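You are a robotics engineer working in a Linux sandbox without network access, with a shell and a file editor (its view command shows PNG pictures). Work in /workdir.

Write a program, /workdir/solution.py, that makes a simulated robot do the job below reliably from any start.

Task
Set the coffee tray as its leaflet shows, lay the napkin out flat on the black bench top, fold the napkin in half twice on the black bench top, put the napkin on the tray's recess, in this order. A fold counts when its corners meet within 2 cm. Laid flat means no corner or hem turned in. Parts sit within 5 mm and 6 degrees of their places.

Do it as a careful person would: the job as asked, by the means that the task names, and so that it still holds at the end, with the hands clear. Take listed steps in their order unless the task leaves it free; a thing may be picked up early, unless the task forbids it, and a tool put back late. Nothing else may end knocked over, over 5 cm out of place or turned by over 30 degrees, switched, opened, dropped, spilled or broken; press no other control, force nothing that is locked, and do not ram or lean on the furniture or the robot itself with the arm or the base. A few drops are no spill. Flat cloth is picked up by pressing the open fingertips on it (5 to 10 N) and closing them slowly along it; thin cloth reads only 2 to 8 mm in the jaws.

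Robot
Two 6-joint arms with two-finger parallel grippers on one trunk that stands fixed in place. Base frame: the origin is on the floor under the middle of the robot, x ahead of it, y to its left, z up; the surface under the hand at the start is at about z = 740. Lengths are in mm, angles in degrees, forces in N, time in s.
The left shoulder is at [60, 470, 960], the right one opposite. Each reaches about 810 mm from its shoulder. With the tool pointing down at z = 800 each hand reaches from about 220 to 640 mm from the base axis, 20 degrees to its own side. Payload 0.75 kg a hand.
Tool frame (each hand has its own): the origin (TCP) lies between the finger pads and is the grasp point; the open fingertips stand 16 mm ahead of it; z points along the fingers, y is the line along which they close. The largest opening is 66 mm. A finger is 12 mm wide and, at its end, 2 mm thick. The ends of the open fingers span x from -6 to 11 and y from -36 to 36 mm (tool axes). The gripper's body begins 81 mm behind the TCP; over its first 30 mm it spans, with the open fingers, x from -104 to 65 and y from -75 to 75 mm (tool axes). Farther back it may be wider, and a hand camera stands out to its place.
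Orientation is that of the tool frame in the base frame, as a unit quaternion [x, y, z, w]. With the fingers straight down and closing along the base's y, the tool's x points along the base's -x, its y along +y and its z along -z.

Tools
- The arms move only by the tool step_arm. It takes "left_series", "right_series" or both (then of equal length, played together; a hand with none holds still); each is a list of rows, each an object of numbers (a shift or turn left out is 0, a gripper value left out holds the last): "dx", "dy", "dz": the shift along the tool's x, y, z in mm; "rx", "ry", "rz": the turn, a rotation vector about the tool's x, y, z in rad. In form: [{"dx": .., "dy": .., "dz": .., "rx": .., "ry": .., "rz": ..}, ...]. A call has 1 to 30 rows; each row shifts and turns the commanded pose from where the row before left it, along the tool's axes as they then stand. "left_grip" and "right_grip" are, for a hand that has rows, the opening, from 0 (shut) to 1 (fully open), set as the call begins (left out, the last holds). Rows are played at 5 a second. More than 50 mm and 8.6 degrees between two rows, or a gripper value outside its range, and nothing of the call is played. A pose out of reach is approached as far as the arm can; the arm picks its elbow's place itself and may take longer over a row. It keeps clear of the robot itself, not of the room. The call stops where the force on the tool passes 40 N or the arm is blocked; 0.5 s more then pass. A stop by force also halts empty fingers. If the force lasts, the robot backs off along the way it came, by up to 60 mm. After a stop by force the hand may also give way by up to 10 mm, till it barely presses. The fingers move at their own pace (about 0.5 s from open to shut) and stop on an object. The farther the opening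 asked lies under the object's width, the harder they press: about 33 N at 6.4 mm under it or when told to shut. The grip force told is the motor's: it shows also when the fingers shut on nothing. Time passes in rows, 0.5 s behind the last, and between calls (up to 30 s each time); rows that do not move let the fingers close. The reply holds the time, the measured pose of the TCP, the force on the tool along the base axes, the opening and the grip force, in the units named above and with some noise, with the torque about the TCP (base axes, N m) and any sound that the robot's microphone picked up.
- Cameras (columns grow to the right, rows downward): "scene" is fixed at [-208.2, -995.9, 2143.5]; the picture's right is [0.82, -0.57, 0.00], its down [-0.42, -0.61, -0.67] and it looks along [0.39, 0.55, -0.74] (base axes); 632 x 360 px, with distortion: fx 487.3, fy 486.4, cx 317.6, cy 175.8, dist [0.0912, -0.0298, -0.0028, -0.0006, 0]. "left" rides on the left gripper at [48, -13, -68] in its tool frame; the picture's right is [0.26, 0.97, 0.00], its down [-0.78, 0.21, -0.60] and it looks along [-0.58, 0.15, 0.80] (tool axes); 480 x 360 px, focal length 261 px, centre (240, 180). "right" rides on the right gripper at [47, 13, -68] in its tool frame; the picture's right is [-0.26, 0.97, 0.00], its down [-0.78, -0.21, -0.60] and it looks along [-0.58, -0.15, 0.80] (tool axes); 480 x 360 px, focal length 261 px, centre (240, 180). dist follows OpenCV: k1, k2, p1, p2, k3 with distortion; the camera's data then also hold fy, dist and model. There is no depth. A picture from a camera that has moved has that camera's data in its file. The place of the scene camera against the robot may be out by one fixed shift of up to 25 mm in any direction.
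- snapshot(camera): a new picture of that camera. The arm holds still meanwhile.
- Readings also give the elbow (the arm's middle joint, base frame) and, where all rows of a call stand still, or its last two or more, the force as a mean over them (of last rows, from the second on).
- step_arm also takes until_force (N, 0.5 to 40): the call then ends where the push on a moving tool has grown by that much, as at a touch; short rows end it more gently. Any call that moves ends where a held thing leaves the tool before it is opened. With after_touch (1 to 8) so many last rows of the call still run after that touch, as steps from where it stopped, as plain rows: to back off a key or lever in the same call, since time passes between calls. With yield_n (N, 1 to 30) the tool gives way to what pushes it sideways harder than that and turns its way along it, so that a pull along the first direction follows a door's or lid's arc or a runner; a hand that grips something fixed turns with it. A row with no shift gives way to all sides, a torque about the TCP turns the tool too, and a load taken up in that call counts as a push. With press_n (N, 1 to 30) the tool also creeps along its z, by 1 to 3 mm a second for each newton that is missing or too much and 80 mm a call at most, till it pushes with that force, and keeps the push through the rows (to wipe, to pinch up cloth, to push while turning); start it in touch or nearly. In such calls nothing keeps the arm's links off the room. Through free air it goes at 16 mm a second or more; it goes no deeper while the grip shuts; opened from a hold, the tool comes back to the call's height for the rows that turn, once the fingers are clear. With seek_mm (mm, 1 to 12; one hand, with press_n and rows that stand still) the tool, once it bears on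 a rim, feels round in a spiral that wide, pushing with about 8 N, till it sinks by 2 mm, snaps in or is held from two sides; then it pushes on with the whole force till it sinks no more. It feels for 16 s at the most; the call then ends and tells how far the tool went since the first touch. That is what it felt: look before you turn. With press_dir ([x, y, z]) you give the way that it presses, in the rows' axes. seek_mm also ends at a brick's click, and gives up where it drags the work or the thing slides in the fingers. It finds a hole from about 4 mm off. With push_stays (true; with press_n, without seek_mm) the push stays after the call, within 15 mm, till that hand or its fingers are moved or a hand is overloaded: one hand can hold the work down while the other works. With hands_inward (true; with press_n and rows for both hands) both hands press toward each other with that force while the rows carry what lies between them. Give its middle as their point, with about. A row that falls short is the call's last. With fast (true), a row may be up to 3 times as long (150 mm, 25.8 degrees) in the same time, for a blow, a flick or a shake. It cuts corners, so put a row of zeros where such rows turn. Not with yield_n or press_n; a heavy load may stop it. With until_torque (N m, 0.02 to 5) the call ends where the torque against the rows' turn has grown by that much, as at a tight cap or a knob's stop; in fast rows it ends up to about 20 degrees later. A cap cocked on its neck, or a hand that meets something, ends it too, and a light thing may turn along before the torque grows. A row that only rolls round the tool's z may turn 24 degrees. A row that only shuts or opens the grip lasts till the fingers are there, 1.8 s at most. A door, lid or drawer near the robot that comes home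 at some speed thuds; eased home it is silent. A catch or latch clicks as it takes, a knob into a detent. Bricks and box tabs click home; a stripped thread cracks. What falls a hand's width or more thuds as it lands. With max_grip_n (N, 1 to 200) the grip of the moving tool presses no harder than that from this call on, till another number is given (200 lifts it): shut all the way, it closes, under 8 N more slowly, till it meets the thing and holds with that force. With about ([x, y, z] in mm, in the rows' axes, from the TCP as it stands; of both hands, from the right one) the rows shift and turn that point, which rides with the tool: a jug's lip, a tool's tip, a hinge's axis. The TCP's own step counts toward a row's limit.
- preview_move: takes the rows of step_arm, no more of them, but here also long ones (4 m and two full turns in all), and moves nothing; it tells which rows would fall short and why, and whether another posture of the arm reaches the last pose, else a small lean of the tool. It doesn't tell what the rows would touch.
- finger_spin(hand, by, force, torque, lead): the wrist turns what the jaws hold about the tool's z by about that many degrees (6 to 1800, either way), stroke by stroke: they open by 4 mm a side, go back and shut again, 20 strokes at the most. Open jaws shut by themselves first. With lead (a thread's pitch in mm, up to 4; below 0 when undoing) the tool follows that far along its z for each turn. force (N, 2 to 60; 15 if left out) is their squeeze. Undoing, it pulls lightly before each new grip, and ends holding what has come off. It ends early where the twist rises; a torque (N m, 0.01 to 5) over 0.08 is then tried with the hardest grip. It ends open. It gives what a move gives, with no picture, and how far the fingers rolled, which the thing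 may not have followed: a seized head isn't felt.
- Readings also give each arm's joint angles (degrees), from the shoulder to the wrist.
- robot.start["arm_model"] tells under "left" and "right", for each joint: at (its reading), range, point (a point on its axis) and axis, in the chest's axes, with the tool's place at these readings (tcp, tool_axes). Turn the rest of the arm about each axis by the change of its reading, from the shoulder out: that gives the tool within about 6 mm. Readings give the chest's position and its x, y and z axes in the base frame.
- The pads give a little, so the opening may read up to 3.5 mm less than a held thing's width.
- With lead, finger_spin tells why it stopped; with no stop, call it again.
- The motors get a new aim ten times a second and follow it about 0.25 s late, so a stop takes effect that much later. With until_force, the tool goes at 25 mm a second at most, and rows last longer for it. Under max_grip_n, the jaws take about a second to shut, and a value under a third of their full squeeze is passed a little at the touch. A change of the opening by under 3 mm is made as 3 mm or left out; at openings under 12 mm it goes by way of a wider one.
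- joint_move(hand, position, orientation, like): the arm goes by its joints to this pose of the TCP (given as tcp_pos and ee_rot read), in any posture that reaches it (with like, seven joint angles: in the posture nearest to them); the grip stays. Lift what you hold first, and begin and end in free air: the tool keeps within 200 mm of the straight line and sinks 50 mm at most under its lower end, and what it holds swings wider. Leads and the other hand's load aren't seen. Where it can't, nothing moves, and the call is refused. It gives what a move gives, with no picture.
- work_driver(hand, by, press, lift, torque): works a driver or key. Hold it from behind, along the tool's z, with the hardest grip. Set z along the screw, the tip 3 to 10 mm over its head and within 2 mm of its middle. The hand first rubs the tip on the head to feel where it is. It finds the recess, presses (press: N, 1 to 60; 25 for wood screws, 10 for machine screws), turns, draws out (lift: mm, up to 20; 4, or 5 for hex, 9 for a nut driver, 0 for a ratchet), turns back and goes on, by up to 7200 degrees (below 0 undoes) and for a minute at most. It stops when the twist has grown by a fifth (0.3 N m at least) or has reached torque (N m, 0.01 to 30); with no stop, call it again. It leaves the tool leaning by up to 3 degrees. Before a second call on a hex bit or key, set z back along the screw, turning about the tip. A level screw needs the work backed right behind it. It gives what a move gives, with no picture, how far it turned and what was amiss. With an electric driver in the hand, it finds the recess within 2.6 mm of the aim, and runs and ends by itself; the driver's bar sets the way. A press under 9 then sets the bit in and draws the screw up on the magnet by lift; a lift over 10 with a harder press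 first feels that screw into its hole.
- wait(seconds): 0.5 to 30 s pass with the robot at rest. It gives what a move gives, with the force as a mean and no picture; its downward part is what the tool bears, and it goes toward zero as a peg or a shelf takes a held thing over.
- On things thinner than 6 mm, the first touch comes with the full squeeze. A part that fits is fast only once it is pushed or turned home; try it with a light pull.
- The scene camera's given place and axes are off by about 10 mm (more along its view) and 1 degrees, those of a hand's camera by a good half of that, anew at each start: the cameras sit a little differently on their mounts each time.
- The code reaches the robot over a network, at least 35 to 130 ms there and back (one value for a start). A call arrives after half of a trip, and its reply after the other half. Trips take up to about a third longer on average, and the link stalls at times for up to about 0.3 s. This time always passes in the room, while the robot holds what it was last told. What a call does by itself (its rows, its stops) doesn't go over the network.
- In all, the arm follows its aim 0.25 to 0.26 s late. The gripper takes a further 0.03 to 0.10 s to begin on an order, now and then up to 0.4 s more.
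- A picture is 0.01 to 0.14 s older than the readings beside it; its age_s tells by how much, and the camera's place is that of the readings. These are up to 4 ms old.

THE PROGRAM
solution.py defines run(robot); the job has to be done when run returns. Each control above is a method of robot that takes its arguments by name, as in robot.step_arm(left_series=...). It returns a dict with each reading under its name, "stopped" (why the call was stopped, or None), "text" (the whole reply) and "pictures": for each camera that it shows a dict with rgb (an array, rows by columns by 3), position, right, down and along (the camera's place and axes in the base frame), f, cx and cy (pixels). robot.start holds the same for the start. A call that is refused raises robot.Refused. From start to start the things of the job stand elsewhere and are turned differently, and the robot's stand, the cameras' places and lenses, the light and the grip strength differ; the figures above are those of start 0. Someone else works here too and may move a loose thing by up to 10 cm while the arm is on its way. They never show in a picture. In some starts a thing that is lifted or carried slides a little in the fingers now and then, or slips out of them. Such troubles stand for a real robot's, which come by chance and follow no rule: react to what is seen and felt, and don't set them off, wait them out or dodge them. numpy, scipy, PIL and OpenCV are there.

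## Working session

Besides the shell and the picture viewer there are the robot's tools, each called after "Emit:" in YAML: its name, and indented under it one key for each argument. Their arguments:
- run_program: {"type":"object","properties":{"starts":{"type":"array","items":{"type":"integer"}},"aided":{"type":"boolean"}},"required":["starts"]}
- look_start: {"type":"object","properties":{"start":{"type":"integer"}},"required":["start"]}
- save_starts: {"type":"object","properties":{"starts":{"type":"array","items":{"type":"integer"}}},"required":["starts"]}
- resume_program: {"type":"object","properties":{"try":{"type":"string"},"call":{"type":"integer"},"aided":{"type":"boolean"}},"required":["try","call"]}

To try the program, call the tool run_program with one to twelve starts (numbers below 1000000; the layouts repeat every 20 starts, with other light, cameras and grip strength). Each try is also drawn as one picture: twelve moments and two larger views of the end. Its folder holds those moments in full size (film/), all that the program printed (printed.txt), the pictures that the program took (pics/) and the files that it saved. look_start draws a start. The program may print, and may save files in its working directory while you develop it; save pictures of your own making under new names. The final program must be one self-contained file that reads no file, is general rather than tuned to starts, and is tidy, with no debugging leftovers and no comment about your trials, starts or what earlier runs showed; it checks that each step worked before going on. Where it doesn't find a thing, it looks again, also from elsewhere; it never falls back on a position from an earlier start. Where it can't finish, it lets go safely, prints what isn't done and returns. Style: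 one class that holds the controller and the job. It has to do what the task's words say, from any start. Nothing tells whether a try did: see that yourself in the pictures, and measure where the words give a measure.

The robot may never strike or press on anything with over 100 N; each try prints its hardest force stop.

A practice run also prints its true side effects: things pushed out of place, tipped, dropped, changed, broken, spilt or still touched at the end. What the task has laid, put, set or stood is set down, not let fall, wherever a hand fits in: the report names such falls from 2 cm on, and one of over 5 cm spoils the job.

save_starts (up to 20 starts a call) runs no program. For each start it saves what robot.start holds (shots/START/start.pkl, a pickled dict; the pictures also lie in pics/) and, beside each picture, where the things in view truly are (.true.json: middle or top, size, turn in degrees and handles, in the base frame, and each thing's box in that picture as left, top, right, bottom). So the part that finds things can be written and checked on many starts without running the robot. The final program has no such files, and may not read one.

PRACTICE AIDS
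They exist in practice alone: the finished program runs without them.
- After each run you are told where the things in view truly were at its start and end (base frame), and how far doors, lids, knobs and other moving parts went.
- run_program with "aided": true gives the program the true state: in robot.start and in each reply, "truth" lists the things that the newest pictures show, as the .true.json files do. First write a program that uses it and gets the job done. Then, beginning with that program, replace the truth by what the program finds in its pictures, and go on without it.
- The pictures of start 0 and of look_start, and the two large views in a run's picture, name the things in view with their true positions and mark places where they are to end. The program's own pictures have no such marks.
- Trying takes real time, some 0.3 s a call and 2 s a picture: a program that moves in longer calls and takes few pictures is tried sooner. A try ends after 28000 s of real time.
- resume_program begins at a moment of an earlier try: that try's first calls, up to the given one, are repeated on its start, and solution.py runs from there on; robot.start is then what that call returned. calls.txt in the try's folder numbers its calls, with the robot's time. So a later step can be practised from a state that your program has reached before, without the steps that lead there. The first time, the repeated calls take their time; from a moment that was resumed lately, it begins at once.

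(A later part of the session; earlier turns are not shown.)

```bash
cd /workdir; grep -v TRUTH runs/116_start48/log.txt | cut -c1-200 | sed -n 15,140p
```

```text
  90.4 #40 CHECKPOINT cal call 40
 102.3 #50 measure candle 5 0.94+0.92 share 0.71/263 [ 0.   -0.21] None
 102.3 #50 measure saucer 5 0.90+0.91 share 0.57/180 [-0.34 -0.52] None
 102.3 #50 measure lid 5 0.91+0.85 share 0.71/240 [-0.03 -0.56] None
 102.3 #50 measure dish 5 0.85+0.77 share 0.69/212 [0.17 0.39] None
 102.3 #50 measure pot 5 0.82+0.79 share 0.56/189 [0.33 0.43] None
 102.3 #50 measure jug 5 0.78+0.83 share 0.60/131 [0.17 0.01] 83.0
 102.3 #50 measure cup 5 0.74+0.71 share 0.57/84 [-0.36 -0.51] -167.0
 102.3 #50 measure pumpkin 5 0.60+0.86 share 0.68/206 [-1.12 -0.33] -136.0
 102.3 #50 measure glass 5 0.41+0.42 share 0.53/120 [-0.62  0.11] None
 102.3 #50 measure glass 5 0.31+0.32 share 0.29/45 [-1.13  1.18] None
 102.3 #50 measure glass 5 0.34+0.35 share 0.25/32 [-0.03 -0.21] None
 102.3 #50 measure glass 5 0.38+0.30 share 0.23/60 [1.59 1.18] None
 102.3 #50 measure glass 5 0.24+0.39 share 0.16/75 [-0.07 -1.45] None
 102.3 #50 MOVE glass right -168.0 -39.0 18 lift 30 cost 34 [589.   3. 748.]
 115.1 #53 measure glass 1 0.57+0.37 share 0.85/60 [-1.01  0.14] None
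 123.1 #58 at [ 0.05 -0.56 -0.96] 5
 125.2 #60 gripped 43.4 18.4 [0.1  1.22 0.1 ]
 129.7 #62 in hand glass 0.88/43 [ 3.52 -0.1  -1.99] [-0.61  0.7 ] true [3.3 2.9 2.4] y t1
 129.7 #62 tray (44, 45, array([-0. , -0.2, -1.2,  0.1, -0.7,  0. ])) [-0.07  0.1   0.01]
 138.4 #68 over [-0.21  0.37 11.3 ] 6
 141.0 #69 down [-0.48  0.64  1.62] [-7.2, -7.2, 6.0]
 155.4 #76 measure glass 2 0.44+0.35 share 0.46/120 [-0.63  3.39] None
 155.4 #76 CHECK glass [-0.63  3.39] free [-1.73  0.9   1.37] [-0.45  0.06] 0.53 0.0 true [-1.5  2.2  0. ] y t0
 155.4 #76 CHECKPOINT glass call 76
 155.4 #76 MOVE dish right 84.0 21.0 -42 lift 30 cost 27 [590. -69. 748.]
 161.3 #79 measure dish 1 0.75+0.57 share 0.90/60 [1.18 1.38] None
 164.4 #81 at [ 1.14 -0.45  1.15] 2
 166.6 #83 gripped 47.5 18.9 [ 0.3   0.29 -0.01]
 170.8 #85 in hand dish 0.81/48 [ 2.88 -0.74  3.89] [-2.03  1.54] true [-1.2 -1.4 -7.1] y t3
 170.8 #85 tray (45, 49, array([-0.7, -0.1, -0.6, -0. , -0.2, -0.2])) [0.51 0.07 0.09]
 173.9 #87 over [-0.21  0.07  8.95] 2
 176.3 #88 down [0.72 0.66 0.76] [-10.7, -8.3, 3.4]
 184.8 #94 measure dish 2 0.81+0.65 share 0.60/120 [0.19 0.81] None
 184.8 #94 CHECK dish [0.19 0.81] free [-0.86  0.6   0.88] [-0.11  1.47] 0.71 0.0 true [-0.5  1.   0. ] y t0
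 184.8 #94 CHECKPOINT dish call 94
 184.8 #94 MOVE candle right 18.0 21.0 24 lift 34 cost 22 [590. -69. 752.]
 191.5 #97 measure candle 1 0.83+0.78 share 1.00/60 [ 0.83 -0.1 ] None
 198.2 #101 at [-0.38  0.8   0.67] 4
 200.2 #103 gripped 36.7 19.4 [-0.2  -0.68 -0.9 ]
 205.0 #105 in hand candle 0.47/38 [ 0.23  0.58 -4.22] [ 7.56 -9.26] true [ -6.6 -32.9  -7.8] y t2
 205.0 #105 tray (2, 36, array([ 2.4,  0.2,  1.1, -0.1, -0.1,  0.3])) [0. 0. 0.]
 215.1 #112 over [ 0.22  0.53 12.09] 7
 217.7 #113 down [2.98 3.02 8.01] [-3.4, -1.7, 9.8]
 220.5 #115 again [2.14 2.34 6.4 ] [4.8, 4.8, 13.1]
 237.3 #116 seek [1.18 0.82 5.09] [-10.7, -8.3, 9.1] None [[-0.4, -0.5, -1.1]]
 247.1 #123 measure candle 2 0.78+0.86 share 0.39/120 [ 3.64 -0.11] None
 247.1 #123 CHECK candle [ 3.64 -0.11] free [0.01 0.15 3.54] [-0.09  0.56] 0.93 0.0 true [ -6.8 -44.7   2. ] y t0
 247.1 #123 CHECKPOINT candle call 123
 247.1 #123 MOVE pumpkin right 18.0 12.0 28 lift 30 cost 13 [ 590. -142.  748.]
 252.7 #126 measure pumpkin 1 0.48+0.75 share 0.97/60 [ 0.23 -0.68] 9.0
 252.7 #126 !! OFF saucer [-34.2 -19.    0. ] y t0
 252.7 #126 !! OFF lid [-35.1 -28.2  -0. ] y t0
 252.7 #126 !! OFF pot [-25.  -22.8  -0.1] y t0
 252.7 #126 !! OFF jug [-24.7  -9.6  -0. ] y-8 t0
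 252.7 #126 !! OFF cup [-32.9  -8.2  -0. ] y-5 t0
 252.7 #126 !! OFF pumpkin [-30.2 -46.1  -0. ] y-6 t0
 252.7 #126 !! OFF candle [-10.5 -44.5   2. ] y t0
 259.6 #130 at [-0.26  1.36  1.16] 7
 261.8 #132 gripped 49.4 18.0 [ 0.51 -0.22 -1.02]
 265.2 #134 in hand pumpkin 0.90/49 [ 0.45 -0.53 -0.78] [0.01 0.  ] true [-14.4 -44.4  -0.7] y-7 t0
 265.2 #134 tray (2, 45, array([-1.8, -2.1, -0.7,  0. ,  0. , -0.2])) [0. 0. 0.]
 275.4 #141 over [-1.64 -0.48  8.88] 7
 278.0 #142 down [3.43 2.91 5.71] [7.7, 4.4, 11.2]
 280.8 #144 again [1.82 1.9  5.74] [11.0, 6.3, 12.7]
 297.6 #145 seek [0.59 0.39 5.85] [-10.0, -6.0, 6.1] None [[-0.2, -1.0, 0.0]]
 308.0 #152 measure pumpkin 2 0.48+0.78 share 0.53/120 [ -1.16 -13.83] -140.0
 308.0 #152 CHECK pumpkin [ -1.16 -13.83] free [ -2.59 -15.37   3.12] [ 0.01 -0.01] 0.61 3.8 true [-18.8 -62.1 -22. ] y-10 t50
 318.2 #158 measure pumpkin 3 0.48+0.81 share 0.52/180 [ -1.44 -14.21] 76.0
 318.2 #158 CHECK pumpkin [ -1.44 -14.21] free [ -1.32 -14.04  -0.93] [ 0.02 -0.01] 0.57 3.8 true [-18.8 -62.1 -22. ] y-10 t50
 318.2 #158 MOVE pumpkin right 42.0 12.0 -4 lift 22 cost 13 [ 590. -142.  748.]
 323.4 #161 measure pumpkin 1 0.44+0.71 share 0.70/60 [0.68 0.48] 77.0
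 323.4 #161 !! OFF saucer [-34.2 -19.    0. ] y t0
 323.4 #161 !! OFF lid [-35.1 -28.2  -0. ] y t0
 323.4 #161 !! OFF pot [-25.  -22.8  -0.1] y t0
 323.4 #161 !! OFF jug [-24.7  -9.6  -0. ] y-8 t0
 323.4 #161 !! OFF cup [-32.9  -8.2  -0. ] y-5 t0
 323.4 #161 !! OFF candle [-10.5 -44.5   2. ] y t0
 323.4 #161 !! OFF pumpkin [-17.4 -47.9 -22. ] y-14 t50
 328.9 #164 at [-0.59  0.54 -0.53] 6
 331.1 #166 gripped 45.5 19.6 [-0.51 -1.71 -2.2 ]
 333.1 #168 in hand pumpkin 0.46/46 [ 1.39  0.5  -1.65] [-0.   -0.01] true [-17.  -49.3 -22.7] y-15 t51
 333.1 #168 tray (1, 37, array([-6. , -3.2, -1.5,  0. ,  0. , -0.2])) [0. 0. 0.]
 334.9 #169 over [-0.36  0.34 13.23] 1
 337.4 #170 down [ 5.13  3.53 12.21] [4.4, 2.5, 11.8]
 340.3 #172 again [ 2.67 -4.83  4.12] [-1.1, -2.4, 11.2]
 357.1 #173 seek [ 0.33 -8.75 -3.01] [5.4, 3.7, 10.2] None [[-0.1, 0.3, -0.3]]
 372.3 #186 measure saucer 5 0.91+0.91 share 0.57/180 [-0.22 -0.44] None
 372.3 #186 measure lid 5 0.92+0.85 share 0.60/240 [-0.    0.23] None
 372.3 #186 measure jug 5 0.78+0.84 share 0.61/140 [0.21 0.06] 84.0
 372.3 #186 measure pot 5 0.82+0.78 share 0.61/195 [0.4  0.25] None
 372.3 #186 measure cup 5 0.75+0.70 share 0.54/89 [-0.29 -0.19] -168.0
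 372.3 #186 measure pumpkin 5 0.42+0.73 share 0.37/155 [-0.39 -0.99] 96.0
 372.3 #186 !! OFF candle [ -0.7 -44.1   2. ] y t0
 372.3 #186 !! OFF pumpkin [ -1.3  -7.9 -12. ] y-2 t105
 372.3 #186 MOVE pumpkin right 96.0 21.0 -53 lift 30 cost 25 [600. -96. 748.]
 381.2 #189 measure pumpkin 1 0.33+0.72 share 0.48/60 [0.45 3.57] -6.0
 381.2 #189 !! OFF candle [ -0.7 -44.1   2. ] y t0
 381.2 #189 !! OFF pumpkin [ -1.3  -7.9 -12. ] y-2 t105
 389.7 #194 at [-1.33  0.43 -1.73] 8
 391.9 #196 gripped 46.6 19.8 [-0.1   0.    0.01]
 396.0 #198 in hand pumpkin 0.42/48 [-0.45  0.43  0.06] [-0.01 -0.01] true [ -6.9  -8.4 -12.1] y17 t102
 396.0 #198 tray (31, 31, array([-1.2,  0.7,  0.3, -0.5,  0.3, -0.1])) [ 0.77 -0.12 -0.04]
 406.5 #205 over [ 0.69 -1.57  6.62] 7
 408.7 #206 down [1.77 0.44 5.93] [-7.7, -5.6, 7.0]
 411.5 #208 again [2.34 1.44 5.42] [9.9, 6.8, 13.2]
 428.3 #209 seek [1.7  0.75 4.2 ] [-8.9, -5.4, 6.5] None [[0.3, -0.5, -1.4]]
 438.3 #216 measure pumpkin 2 0.21+0.74 share 0.24/120 [10.59  2.69] 53.0
 448.9 #222 measure pumpkin 3 0.16+0.64 share 0.31/180 [11.15 -1.14] 115.0
 460.5 #232 measure saucer 5 0.91+0.88 share 0.58/193 [-0.11 -0.21] None
 460.5 #232 measure lid 5 0.91+0.85 share 0.61/240 [-0.04  0.31] None
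 460.5 #232 measure pot 5 0.82+0.76 share 0.57/191 [ 0.25 -0.55] None
 460.5 #232 measure jug 5 0.74+0.83 share 0.62/151 [ 0.24 -0.01] 83.0
 460.5 #232 measure cup 5 0.76+0.74 share 0.55/114 [-0.29 -0.14] -167.0
 460.5 #232 measure pumpkin 5 0.33+0.73 share 0.35/106 [ 1.77 -3.16] -133.0
 460.5 #232 !! OFF candle [  1.7 -43.3   2. ] y t0
 460.5 #232 !! OFF pumpkin [ -9.5  -8.4 -13. ] y-11 t105
 460.5 #232 MOVE pumpkin right 36.0 24.0 0 lift 15 cost 22 [592. -70. 748.]
 467.9 #235 measure pumpkin 1 0.39+0.77 share 0.40/60 [5.48 0.75] -109.0
 467.9 #235 !! OFF candle [  1.7 -43.3   2. ] y t0
 467.9 #235 !! OFF pumpkin [ -9.5  -8.4 -13. ] y-11 t105
 476.2 #240 at [-0.59 -1.75  0.05] 8
 478.4 #242 gripped 47.5 17.8 [0.7  0.3  1.39]
 480.4 #244 in hand pumpkin 0.42/50 [ 3.03  0.77 -2.12] [-0.01 -0.01] true [-10.9 -10.3 -11.2] y-2 t102
 480.4 #244 tray (20, 21, array([-0.6,  0.6, -0. , -0. , -0. , -0. ])) [0. 0. 0.]
 490.5 #251 over [ 0.3  -2.11  6.99] 7
```

```bash
cd /workdir; wc -l src/*.py; cat src/30_tray.py
```

```text
    83 src/00_head.py
    90 src/05_helpers.py
   241 src/10_arm.py
   113 src/20_camera.py
   236 src/30_tray.py
    73 src/40_room.py
   189 src/42_parts_see.py
   296 src/45_parts_move.py
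   148 src/50_napkin.py
   217 src/60_cloth.py
   297 src/65_spread.py
   303 src/70_fold.py
    46 src/80_dev.py
     4 src/90_run.py
  2336 total
    # ---------------------------------------------------------------- tray and calibration

    def on_tray(self, points, pose=None):
        """Base coordinates of points given in the tray's frame."""
        x, y, yaw = self.estimate[TRAY_POSE] if pose is None else pose
        return np.asarray(points, float) @ turn("z", yaw).T + [x, y, 0.0]

    def to_tray(self, points, pose=None):
        x, y, yaw = self.estimate[TRAY_POSE] if pose is None else pose
        return (np.asarray(points, float) - [x, y, 0.0]) @ turn("z", yaw)

    @property
    def bench(self):
        """The tray's pose when first seen, which is the bench's frame."""
        return self.sightings[0].tray if self.sightings else self.estimate[TRAY_POSE]

    @staticmethod
    def tray_edges(eye):
        """Points and outward normals of the tray's outline and seats, and which belong to the outline."""
        points, normals = [], []
        for axis, count in ((0, 32), (1, 48)):
            for sign in (-1, 1):
                side = np.zeros((count, 3))
                side[:, axis] = sign * TRAY_HALF[axis]
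                side[:, 1 - axis] = np.linspace(-1, 1, count) * (TRAY_HALF[1 - axis] - 4)
                side[:, 2] = np.where(side[:, 0] > PLATE_U, PLATE_Z, RIM_Z)
                if sign * eye[axis] > TRAY_HALF[axis]:
                    side[:, 2] = BENCH_Z
                points.append(side)
                normals.append(np.tile(np.eye(3)[axis] * sign, (count, 1)))
        ring = direction(np.arange(0, 360, 11.25))
        for u, v, radius in SEATS.values():
            points.append([u, v, PLATE_Z] + radius * ring)
            normals.append(ring)
        points = np.vstack(points)
        return points, np.vstack(normals), np.arange(len(points)) < 160

    @staticmethod
    def redness(rgb):
        return np.log((rgb[..., 0] + 8) / (rgb[..., 2] + 8))

    def find_tray(self, views):
        """Rough pose of the tray: an oak-coloured rectangle with the dark bench around it."""
        pitch = 5.0
        grid = self.level_grid((150, -600), (900, 600), PLATE_Z, pitch)
        oak, dark, seen = (np.zeros(grid.shape[:2], np.float32) for _ in range(3))
        for view in views:
            rgb, free = self.from_above(view, view.rgb, grid), self.from_above(view, self.tray_free(view), grid)
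            red, green = self.redness(rgb), np.log((rgb[..., 1] + 8) / (rgb[..., 2] + 8))
            oak += free * ((red > 0.18) & (red < 0.85) & (green > 0.3 * red) & (green < 0.8 * red))
            dark += free * ((red < 0.12) & (rgb.mean(2) < 120))
            seen += free
        within, without = (1.6 * oak - 0.6 * seen) / np.maximum(seen, 1), (dark - oak) / np.maximum(seen, 1)
        best = -np.inf
        for yaw in range(-30, 31, 2):
            local = np.abs(self.level_grid((-225, -225), (226, 226), 0.0, pitch) @ turn("z", yaw))[..., :2]
            outside = (local - TRAY_HALF).max(-1)
            inside, around = np.float32(outside < 0), np.float32((outside > 0) & (outside < 25))
            score = (cv2.filter2D(within, -1, inside / inside.sum(), borderType=cv2.BORDER_CONSTANT)
                     + 0.4 * cv2.filter2D(without, -1, around / around.sum(), borderType=cv2.BORDER_CONSTANT))
            if score.max() > best:
                best, pose = score.max(), np.r_[grid[np.unravel_index(score.argmax(), score.shape)][:2], yaw]
        self.tray_score = best #DEV
        return pose if best > 0.35 else None

    def tray_free(self, view):
        """Mask of the picture without the fingers and the known parts."""
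        free = view.free.copy()
        for part in self.parts.values():
            self.blank(view, free, self.part_hull(part))
        return free

    @staticmethod
    def moved(pose, change):
        """A camera's pose in the tray's frame after a turn about the tray's middle and a shift."""
        rotation = spin(change[3:])
        return rotation @ (pose[0] - PLATE_Z * UP) + PLATE_Z * UP + change[:3], rotation @ pose[1]

    def camera_over_tray(self, hand, q, errors, tray):
        eye, axes = self.camera_pose(hand, q, errors)
        back = turn("z", -tray[2])
        return back @ (eye - [tray[0], tray[1], 0.0]), back @ axes

    def sight_tray(self, view, tray, doubt):
        """The camera's pose over the tray as the edges in its picture tell it, or None if these do not fit.

        The search begins with the tray at the pose `tray` and reaches `doubt` pixels.
        """
        start = self.camera_over_tray(view.camera, view.q, self.estimate[ERRORS[view.camera]], tray)
        image = np.dstack([view.rgb[..., 2] - view.rgb[..., 0], view.rgb.mean(2)])
        free, change = self.tray_free(view), np.zeros(6)
        stiffness = np.diag(1 / (doubt * np.array([1.5, 1.5, 1.0, 0.2, 0.2, 0.4])) ** 2)
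        for reach in np.maximum(doubt * np.array([1, 1, 0.6, 0.35, 0.2, 0.1, 0, 0]), 2.5):
            pose = self.moved(start, change)
            points, outward, outline = self.tray_edges(pose[0])
            pixels, normals = self.across(view, points, np.cross(outward, UP), outward, pose)
            slope, offsets, seen = self.profiles(image, free, pixels, normals, reach)
            miss, found = self.peaks(np.where(outline[:, None], slope[..., 0], slope[..., 1]), offsets, seen, 3.0)
            found &= outline | (reach < 7)
            moved = [self.project(view, points, self.moved(start, change + 0.01 * e)) for e in np.eye(6)]
            rows = (np.sum((np.array(moved) - pixels) * normals, 2).T / 0.01)[found]
            noise = np.where(points[found, 2] == BENCH_Z, 1.5, 0.6) * max(1.0, reach / 3)
            step, information, left = self.robust_fit(rows, miss[found], noise, stiffness, -change)
            change += step
        fits, shown = np.sum(np.abs(left) < 0.9), np.sum(sample(free, pixels) > 0.99)
        view.fit = int(fits), int(shown), change.round(1) #DEV
        if fits < max(25, 0.6 * shown):
            return None
        play = np.diag(np.array([0.4, 0.4, 0.4, 0.08, 0.08, 0.08]) ** 2)
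        weight = np.linalg.cholesky(np.linalg.inv(np.linalg.inv(information - 0.99 * stiffness) + play)).T
        return Record(hand=view.camera, q=view.q, pose=self.moved(start, change), weight=weight, tray=np.array(tray))

    @staticmethod
    def robust_fit(rows, wanted, noise, stiffness, prior):
        """Solves rows @ step = wanted against outliers; gives the step, its information and what is left over."""
        step = np.zeros(len(prior))
        for _ in range(6):
            weight = 1 / (noise ** 2 + 2 * (wanted - rows @ step) ** 2)
            information = stiffness + rows.T * weight @ rows
            step = np.linalg.solve(information, stiffness @ prior + rows.T * weight @ wanted)
        return step, information, wanted - rows @ step

    def sighting_miss(self, sighting, values):
        """By how many of its own errors a sighting differs from the arm's errors and tray pose in `values`."""
        eye, axes = self.camera_over_tray(sighting.hand, sighting.q, values[:17], values[17:])
        rotation = spin_vector(axes @ sighting.pose[1].T)
        return sighting.weight @ np.r_[eye - self.moved(sighting.pose, np.r_[0, 0, 0, rotation])[0], rotation]

    def adjust(self):
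        """Fits both arms' errors to all sightings of the tray, which may have been moved now and then."""
        count = len(self.sightings)
        state = np.concatenate([self.estimate[:34]] + [sighting.tray for sighting in self.sightings])
        prior = np.diag(np.r_[1 / ERROR_SPREAD ** 2, 1 / ERROR_SPREAD ** 2, np.full(3 * count, 1e-6)])
        for stage in range(5):
            matrix, pull = prior.copy(), -prior[:, :34] @ state[:34]
            for k, sighting in enumerate(self.sightings):
                tray = 34 + 3 * k + np.arange(3)
                used = np.r_[ERRORS[sighting.hand], tray]
                miss = self.sighting_miss(sighting, state[used])
                if stage == 0 or k > count - 8:
                    sighting.rows = np.array([self.sighting_miss(sighting, state[used] + 0.01 * e) - miss
                                              for e in np.eye(20)]).T / 0.01
                trust = 1 / (1 + (stage > 1) * miss @ miss / 15)
                matrix[np.ix_(used, used)] += trust * sighting.rows.T @ sighting.rows
                pull[used] -= trust * sighting.rows.T @ miss
                sighting.miss = miss @ miss #DEV
                if k:
                    tie = np.hstack([np.eye(3), -np.eye(3)]) / (sighting.drift * np.array([[1], [1], [0.25]]))
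                    matrix[np.ix_(np.r_[tray, tray - 3], np.r_[tray, tray - 3])] += tie.T @ tie
                    pull[np.r_[tray, tray - 3]] -= tie.T @ tie @ state[np.r_[tray, tray - 3]]
            state += np.linalg.solve(matrix, pull)
        for sighting, tray in zip(self.sightings, state[34:].reshape(-1, 3)):
            sighting.tray = tray
        self.estimate = np.r_[state[:34], state[-3:]]
        self.covariance = np.linalg.inv(matrix)[:34, :34] #DEV

    def calibrate(self, view, drift=0.1, search=False):
        """Refines the arm's errors and the tray's pose from one picture; tells whether the tray was seen in it.

        `drift` is how far the tray may have been nudged since the last picture; with `search` it may be anywhere.
        """
        tray = self.find_tray([view]) if search else self.estimate[TRAY_POSE]
        sighting = None if tray is None else self.sight_tray(view, tray, 18.0 if search else 6.0)
        if sighting is None:
            return False
        sighting.drift = drift
        self.sightings.append(sighting)
        self.adjust()
        if length(self.sighting_miss(sighting, self.estimate[np.r_[ERRORS[view.camera], TRAY_POSE]])) > 8:
            sighting.drift = 100.0
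            self.adjust()
        self.place_view(view)
        for name in self.done:
            self.parts[name] = self.place_of(name)
        return True

    @staticmethod
    def finger_pieces(gap):
        """Corners of convex pieces that make up the fingers."""
        return [np.array([(x, side * (gap / 2 + y), z) for z, *spans in FINGER_SECTIONS[k:k + 2]
                          for x in spans[:2] for y in spans[2:]]) for side in (-1, 1) for k in (0, 1)]

    def survey_poses(self, hand, count=7):
        """Poses, as unlike each other as can be, from which the hand's camera sees most of the tray."""
        target = self.on_tray([30.0, 0.0, PLATE_Z])
        outward = bearing(target - self.shoulder(hand))
        view = self.make_view(hand, self.robot.start["pictures"][hand])
        marks = self.on_tray(self.tray_edges(np.zeros(3))[0])
        poses, joints = [], []
        for swing, tilt, roll, distance, back in itertools.product(
                (0, -35, 35), (0, -15, 15, 30, 45), (0, -90, 90, 160), (310, 240), (0, 70, 140)):
            axes = tool_axes(outward + swing, tilt) @ turn("z", SIDE[hand] * roll)
            position = self.aim(hand, target - back * direction(outward), distance, axes)
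            if position[2] > 890 and self.reaches(hand, position, axes, 4):
                eye, eye_axes = self.camera_on_tool(hand)
                pixels = self.project(view, marks, (position + axes @ eye, axes @ eye_axes))
                if sample(view.free, pixels).mean() > 0.45 and length(position - target) < 400:
                    poses.append((position, axes))
                    joints.append(self.joints_for(hand, position, axes) / [20, 15, 25, 50, 25, 70])
        apart = length(np.array(joints)[:, None] - joints)
        chosen = [0]
        while len(chosen) < min(count, len(poses)):
            chosen.append(int(apart[chosen].min(0).argmax()))
        order = [chosen.pop(0)]
        while chosen:
            order.append(chosen.pop(int(apart[order[-1], chosen].argmin())))
        return [poses[k] for k in order]

    def locate_tray(self):
        """Finds the tray and calibrates both arms on it."""
        views = [self.make_view(hand, self.robot.start["pictures"][hand]) for hand in SIDE]
        for hand in SIDE:
            self.take_posture(hand, self.joints(hand))
            self.park(hand)
        pose = self.find_tray(views + [self.snap("scene")])
        for hand in SIDE:
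            if pose is None:
                self.swing_to(hand, [330.0, -200.0 * SIDE[hand], 1060.0], tool_axes(35.0 * SIDE[hand]), gap=OPENING)
                views.append(self.snap(hand))
                self.park(hand)
                pose = self.find_tray(views)
        if pose is None:
            raise self.Trouble("the tray was not found")
        self.estimate[TRAY_POSE] = pose
        self.calibrate(self.look_down("right", self.on_tray([0.0, 0.0, PLATE_Z]), 400), search=True)
        self.park("right")

    def calibrate_arm(self, hand):
        good = 0
        for position, axes in self.survey_poses(hand):
            self.swing_to(hand, position, axes, gap=OPENING, rest=3)
            view = self.snap(hand)
            good += self.calibrate(view, search=True)
            self.log("calibrate", hand, view.q.round(), getattr(view, "fit", None), self.estimate[TRAY_POSE], [round(s.miss) for s in self.sightings]) #DEV
        if good < 4:
            raise self.Trouble("the %s arm could not be calibrated on the tray" % hand)
```

```bash
cd /workdir; cat src/45_parts_move.py; cat src/90_run.py
```

```text
    # ---------------------------------------------------------------- planning the parts' moves

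    @staticmethod
    def grip_pose(name, foot, heading, tilt):
        """Tool pose that holds a part."""
        _, height, depth = PARTS[name].grip
        axes = tool_axes(heading, tilt)
        height += 5 * abs(axes[2, 0]) + depth * abs(axes[2, 2])
        return foot + height * UP - axes @ (TIP - depth * UP), axes

    @staticmethod
    def open_gap(name, play=14.0):
        return min(OPENING, PARTS[name].grip[0] + play)

    def hold_costs(self, hand, part, gap, turned=0.0):
        """How awkward it is to hold a part at each heading (plus `turned`) and tilt; infinite where it cannot be."""
        spec, costs = PARTS[part.name], np.full((len(HEADINGS), len(TILTS)), np.inf)
        if length((part.foot - self.shoulder(hand))[:2]) > 780:
            return costs
        for (i, heading), (k, tilt) in itertools.product(enumerate(HEADINGS + turned), enumerate(TILTS)):
            position, axes = self.grip_pose(part.name, part.foot, heading, tilt)
            if spec.lug and part.yaw is not None and abs(wrap(heading - part.yaw, 180)) > 42:
                continue
            if self.reaches(hand, position, axes, 4) and self.reaches(hand, position + 70 * UP, axes, 3):
                room = self.clearance(position, axes, gap, (part.name, spec.on), part.foot[2] > BENCH_Z + 3)
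                q = self.joints_for(hand, position, axes)
                if room > 3:
                    costs[i, k] = (0.25 * abs(tilt) + 0.4 * max(0, tilt - 20) + 0.03 * abs(q[5]) + 0.05 * abs(q[3])
                                   + 0.5 * max(0, 45 - q[2]) + 60 / room)
        return costs

    def route(self, hand, part, goal, heading, turned, tilt):
        """Tool poses that take a part upright to over its goal, as low over the bench as can be; or None."""
        hull = self.part_hull(part) - part.foot
        hull, shift = np.vstack([hull, hull * [0.5, 0.5, 1]]), goal.foot - part.foot
        shares = np.linspace(0, 1, int(max(length(shift) / 14, abs(turned) / 6)) + 2)
        steps = np.abs(np.arange(len(shares)) - np.arange(len(shares))[:, None])
        best, lowest = None, np.inf
        for bow in (0, 25, -25, 50, -50, 80, -80):
            feet = part.foot + np.outer(shares, shift) + np.outer(np.sin(np.pi * shares), bow * unit(np.cross(shift, UP)))
            feet[:, 2] = np.r_[part.foot[2] + 9, np.full(len(shares) - 2, BENCH_Z + 9), goal.foot[2] + 22]
            for foot, share in zip(feet, shares):
                room = 0.0
                while room < 7.9 and foot[2] < BENCH_Z + 120 and feet[:, 2].mean() + 0.06 * abs(bow) < lowest:
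                    pose = self.grip_pose(part.name, foot, heading + share * turned, tilt)
                    room = min(self.clearance(*pose, PARTS[part.name].grip[0], (part.name,)),
                               self.room_around(foot + hull @ turn("z", share * turned).T, (part.name,)))
                    foot[2] += max(8 - room, 3) * (room < 7.9)
                if room < 7.9:
                    break
            else:
                feet[:, 2] = (feet[:, 2] - 14 * np.maximum(steps - 1, 0)).max(1)
                poses = [self.grip_pose(part.name, foot, heading + share * turned, tilt) for foot, share in zip(feet, shares)]
                smooth = np.abs(np.diff([self.joints_for(hand, *pose) for pose in poses], axis=0)).max() < 30
                height = feet[:, 2].mean() + 0.06 * abs(bow)
                if height < lowest and smooth and all(self.reaches(hand, *pose, 2) for pose in poses):
                    best, lowest = poses, height
                elif not smooth:
                    break
        return best

    def plan_move(self, part, goal):
        """The best hand, hold and route to move a part to a goal, or None; the goal's yaw may be open."""
        spec, pitch, options = PARTS[part.name], HEADINGS[1] - HEADINGS[0], []
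        fixed = goal.yaw is not None and part.yaw is not None
        wanted, period = (wrap(goal.yaw - part.yaw, spec.period), spec.period) if fixed else (0.0, pitch)
        for hand in SIDE:
            taking = self.hold_costs(hand, part, self.open_gap(part.name))
            if np.isfinite(taking).any():
                leaving = self.hold_costs(hand, goal, self.open_gap(part.name, 10), wanted)
                for turned in wanted + period * np.arange(-(270 // period) - 1, 270 // period + 2):
                    costs = taking + np.roll(leaving, -round((turned - wanted) / pitch), 0) + 0.02 * abs(turned)
                    options += [(costs[i, k], hand, HEADINGS[i], turned, TILTS[k]) for i, k in np.argwhere(np.isfinite(costs))]
        for cost, hand, heading, turned, tilt in sorted(options)[:40]:
            poses = self.route(hand, part, goal, heading, turned, tilt)
            if poses:
                return Record(part=part, goal=goal, hand=hand, heading=heading, turned=turned, tilt=tilt, poses=poses, cost=cost)
        return None

    def place_of(self, name):
        """A part as it is to stand on the tray."""
        spec = PARTS[name]
        return self.upright(name, self.on_tray([*SEATS[spec.on or name][:2], spec.foot]),
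                            None if spec.yaw is None else spec.yaw + self.estimate[TRAY_POSE][2])

    def plan_relay(self, part):
        """A move of a part into the recess, from where it can reach its own place; or None."""
        place = self.place_of(part.name)
        for u, v in ((-100, 0), (-100, -55), (-100, 55), (-30, -50), (-30, 50)):
            foot = self.on_tray([u, v, RECESS_Z])
            if all(length(other.foot - foot) > 70 for other in self.parts.values()):
                for yaw in (place.yaw, None) if PARTS[part.name].lug else (None,):
                    plan = self.plan_move(part, self.upright(part.name, foot, yaw))
                    if plan:
                        plan.goal.yaw = None if part.yaw is None else part.yaw + plan.turned
                        onward = self.plan_move(plan.goal, place)
                        if onward:
                            plan.cost = max(plan.cost, onward.cost) + 15
                            return plan
        return None

    def next_move(self, name):
        """The move that brings a part on: to its place, into the recess, or a neighbour out of its way."""
        part, place = self.parts[name], self.place_of(name)
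        plans = [self.plan_move(part, place)]
        if plans[0] is None or plans[0].cost > 45:
            plans.append(self.plan_relay(part))
        if any(plans):
            return min(filter(None, plans), key=lambda plan: plan.cost)
        loose = [other for other in self.parts.values() if other is not part and other.name not in self.done]
        loose = [other for other in loose if length(other.foot - part.foot) < 160]
        known, blocks = self.parts, {}
        for other in loose:
            self.parts = {key: value for key, value in known.items() if value is not other}
            blocks[other.name] = any(np.isfinite(self.hold_costs(hand, part, self.open_gap(name))).any() for hand in SIDE)
        self.parts = known
        loose.sort(key=lambda other: (not blocks[other.name], length(other.foot - part.foot)))
        return next(filter(None, map(self.plan_relay, loose)), None)

    # ---------------------------------------------------------------- moving the parts

    def holds_part(self, hand, name):
        return abs(self.gap[hand] + 1 - PARTS[name].grip[0]) < 4.5

    def pick(self, plan):
        """Looks at a part once more from just over it, and grips it; tells how it sits in the tool, or None."""
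        hand, part, spec = plan.hand, plan.part, PARTS[plan.part.name]
        position, axes = self.grip_pose(part.name, part.foot, plan.heading, plan.tilt)
        above, gap = (spec.height - spec.grip[1] + 20) * UP, self.open_gap(part.name)
        self.use(hand)
        self.swing_to(hand, position + above + 35 * UP, axes, gap=OPENING)
        self.line_to(hand, position + above, axes, rest=3)
        seen = self.measure(part, [self.snap(hand)], 7.0)
        self.check_parts() #DEV
        if seen is None or (spec.lug and None not in (seen.yaw, part.yaw) and abs(wrap(seen.yaw - part.yaw)) > 25):
            self.line_to(hand, position + above + 40 * UP, axes)
            return None
        if seen.yaw is None or (part.yaw is not None and abs(wrap(seen.yaw - part.yaw, spec.period)) > 12):
            seen.yaw = part.yaw
        self.parts[part.name] = seen
        position, axes = self.grip_pose(part.name, seen.foot, plan.heading, plan.tilt)
        self.line_to(hand, position + above - 12 * UP, axes, gap=gap, rest=3)
        self.settle(hand, position + above - 12 * UP, axes, TIP, within=(1.5, 4, 1.5), tries=3)
        if self.line_to(hand, position + UP, axes, step=6, rest=3):
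            self.settle(hand, position, axes, TIP, within=(1.5, 1.2, 1.5), tries=3)
            self.log("at", self.tip(hand) - position - axes @ TIP, len(self.trace)); self.trace = []; grasp = self.pose(hand) #DEV
            self.set_gap(hand, 0, max_grip_n=GRIP)
            self.set_gap(hand, 0)
            self.log("gripped", self.gap[hand], self.reply[hand + "_gripper_force"], self.pose(hand)[0] - grasp[0]) #DEV
            if self.holds_part(hand, part.name):
                position, axes = self.pose(hand)
                return Record(name=part.name, foot=(seen.foot - position) @ axes * [1, 0, 1],
                              axes=axes.T @ turn("z", seen.yaw or 0.0), turned=seen.yaw is not None)
        self.release(hand, gap)
        return None

    def release(self, hand, gap):
        """Opens the fingers and lifts them straight off."""
        self.set_gap(hand, gap)
        position, axes = self.pose(hand)
        self.line_to(hand, position + 60 * UP, axes, step=15, rest=3)

    def held_part(self, hold, view):
        """The part in the fingers as a picture shows it; the hold is corrected if it has slid."""
        position, axes = view.tool
        now = axes @ hold.axes
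        guess = Record(name=hold.name, foot=position + axes @ hold.foot, lean=np.degrees([-now[1, 2], now[0, 2]]),
                       yaw=bearing(now[:, 0]) if hold.turned else None)
        doubt = [3, 0.5, 1, 0.1, 0.1] if PARTS[hold.name].bulge else [3, 0.5, 3, 0.7, 4]
        part = self.fit_rim(guess, [view], doubt, 4.0, bearing(axes[:, 1]) - 90)
        self.log("in hand", hold.name, "%.2f/%d" % (part.share, part.shown), (part.foot - guess.foot) @ axes, part.lean - guess.lean, "true", self.miss_of(guess)) #DEV
        slid = max(length(part.foot - guess.foot) / 3.2, length(part.lean - guess.lean) / 5.5)
        if part.share < 0.55 or slid < 1 + 0.1 * PARTS[hold.name].skirt:
            return guess
        hold.foot = (part.foot - position) @ axes
        hold.axes = axes.T @ spin([*part.lean, 0.0]) @ turn("z", bearing(now[:, 0]))
        return part

    def set_down(self, hand, hold, goal):
        """Lowers a held part onto its goal, and feels for the seat if it stays on the edge."""
        yaw = bearing(self.pose(hand)[1] @ hold.axes[:, 0])
        if goal.yaw is not None and hold.turned:
            yaw += wrap(goal.yaw - yaw, PARTS[hold.name].period)
        axes = turn("z", yaw) @ hold.axes.T
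        position = goal.foot - axes @ hold.foot

        def left():
            now, now_axes = self.pose(hand)
            return now + now_axes @ hold.foot - goal.foot

        self.line_to(hand, position + 12 * UP, axes, step=8, rest=3)
        self.settle(hand, position + 11 * UP, axes, hold.foot, within=(0.8, 2.5, 1.2))
        self.log("over", left(), len(self.trace)); self.trace = [] #DEV
        self.line_to(hand, position - 1.5 * UP, axes, step=2.5, rest=4)
        self.log("down", left(), self.reply[hand + "_ft_force"]) #DEV
        if left()[2] > 3:
            self.settle(hand, position - UP, axes, hold.foot, within=(1.0, 3.5, 3), tries=2)
            self.log("again", left(), self.reply[hand + "_ft_force"]) #DEV
        if left()[2] > 3.5:
            self.note(self.robot.step_arm(**{hand + "_series": [{}] * 3}, press_n=6, seek_mm=4, press_dir=(-axes[2]).tolist()))
            self.command[hand] = self.reading[hand]
            self.adrift.add(hand)
            self.log("seek", left(), self.reply[hand + "_ft_force"], self.reply["stopped"], [v for k, v in self.reply.items() if "since" in k]) #DEV

    def move_part(self, plan):
        """Carries out a planned move; tells whether the part was let go at its goal."""
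        hand, name, goal = plan.hand, plan.part.name, plan.goal
        self.log("MOVE", name, hand, plan.heading, plan.tilt, round(plan.turned), "lift", round(max(p[0][2] for p in plan.poses) - self.grip_pose(name, plan.part.foot, 0, plan.tilt)[0][2]), "cost", round(plan.cost), goal.foot.round()) #DEV
        hold = self.pick(plan)
        if hold is None:
            return False
        del self.parts[name]
        path = self.straight(hand, self.pose(hand), plan.poses[0], 12) + [self.joints_for(hand, *pose) for pose in plan.poses[1:]]
        self.follow({hand: path}, rest=3)
        if not self.holds_part(hand, name):
            self.log("LOST", self.gap, self.reply["stopped"]) #DEV
            self.release(hand, self.gap[hand])
            return False
        view, tray = self.snap(hand), self.estimate[TRAY_POSE]
        self.parts[name] = self.held_part(hold, view)
        self.calibrate(view, drift=0.5)
        self.log("tray", getattr(view, "fit", None), self.estimate[TRAY_POSE] - tray) #DEV
        goal.foot = self.on_tray(self.to_tray(goal.foot, tray))
        self.set_down(hand, hold, goal)
        held = self.holds_part(hand, name)
        self.release(hand, self.open_gap(name, 10))
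        self.parts[name] = goal
        return held

    def sits_right(self, name, views, leeway=1.0):
        """Whether the pictures show a part on its place; its entry is brought up to date."""
        place, spec = self.place_of(name), PARTS[name]
        part = self.measure(place, views, 12.0)
        if part is None:
            return False
        self.parts[name] = part
        free = self.fit_rim(part, views, [3, 3, 3, 0.1, 0.1] if spec.bulge else [3, 3, 3, 8, 8])
        turned = 0.0 if part.yaw is None else wrap(part.yaw - place.yaw, spec.period)
        self.log("CHECK", name, (part.foot - place.foot)[:2], "free", free.foot - place.foot, free.lean, "%.2f" % free.share, round(turned, 1), "true", self.miss_of(place)) #DEV
        return max(length(part.foot - place.foot) / 3.8, length(free.lean) / (5 + 0.3 * spec.skirt),
                   abs(turned) / (4.5 if spec.lug else 7.0)) < leeway

    def look_at_tray(self, hand, target, distance, asides=(-30, 30)):
        """Pictures, from different sides, of a place on the tray."""
        self.use(hand)
        outward = bearing(target - self.shoulder(hand))
        views = [self.look_down(hand, target, distance, outward + aside) for aside in asides]
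        for view in views:
            self.calibrate(view, 2.0 if view is views[0] else 0.1)
        return views

    def inspect(self, name, hand, leeway):
        """Whether a part is on its place, by two looks if need be; its entry is dropped if neither shows it."""
        supposed = self.parts[name] = self.place_of(name)
        target, other = supposed.foot + 20 * UP, OTHER[hand]
        looks = [(hand, (-30, 30)), (other if length(target - self.shoulder(other)) < 790 else hand, (-60, 0, 60))]
        if any(self.sits_right(name, self.look_at_tray(eye, target, 215, asides), leeway) for eye, asides in looks):
            return True
        if self.parts[name] is supposed:
            del self.parts[name]
        return False

    def set_part(self, name):
        """Brings one part to its place, whatever comes between."""
        for attempt in range(9):
            plan = self.next_move(name) if name in self.parts else None
            if plan is None or not self.move_part(plan):
                self.survey_parts(15.0 * (attempt % 3 - 1))
            elif plan.part.name == name and length(plan.goal.foot - self.place_of(name).foot) < 10:
                if self.inspect(name, plan.hand, 1 + 0.05 * attempt):
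                    self.done.append(name)
                    return
        raise self.Trouble("the %s could not be set" % name)

    def look_over_tray(self, leeway):
        """Looks the parts over, and sets again what has been disturbed."""
        carriers = [spec.on for spec in PARTS.values()]
        views = self.look_at_tray("right", self.on_tray([95.0, 0.0, RIM_Z + 20]), 270)
        for name in PARTS:
            if name not in carriers and not self.sits_right(name, views, leeway - 0.25):
                self.done.remove(name)
                if self.inspect(name, "right", leeway):
                    self.done.append(name)
                else:
                    self.set_part(name)
            self.parts[name] = self.place_of(name)
        self.park("right")

    def set_tray(self):
        """Sets all parts in the leaflet's order."""
        self.survey_parts()
        for name in PARTS:
            self.set_part(name)
            self.mark(name) #DEV
        self.look_over_tray(1.25)


def run(robot):
    CoffeeTrayJob(robot).work()
```

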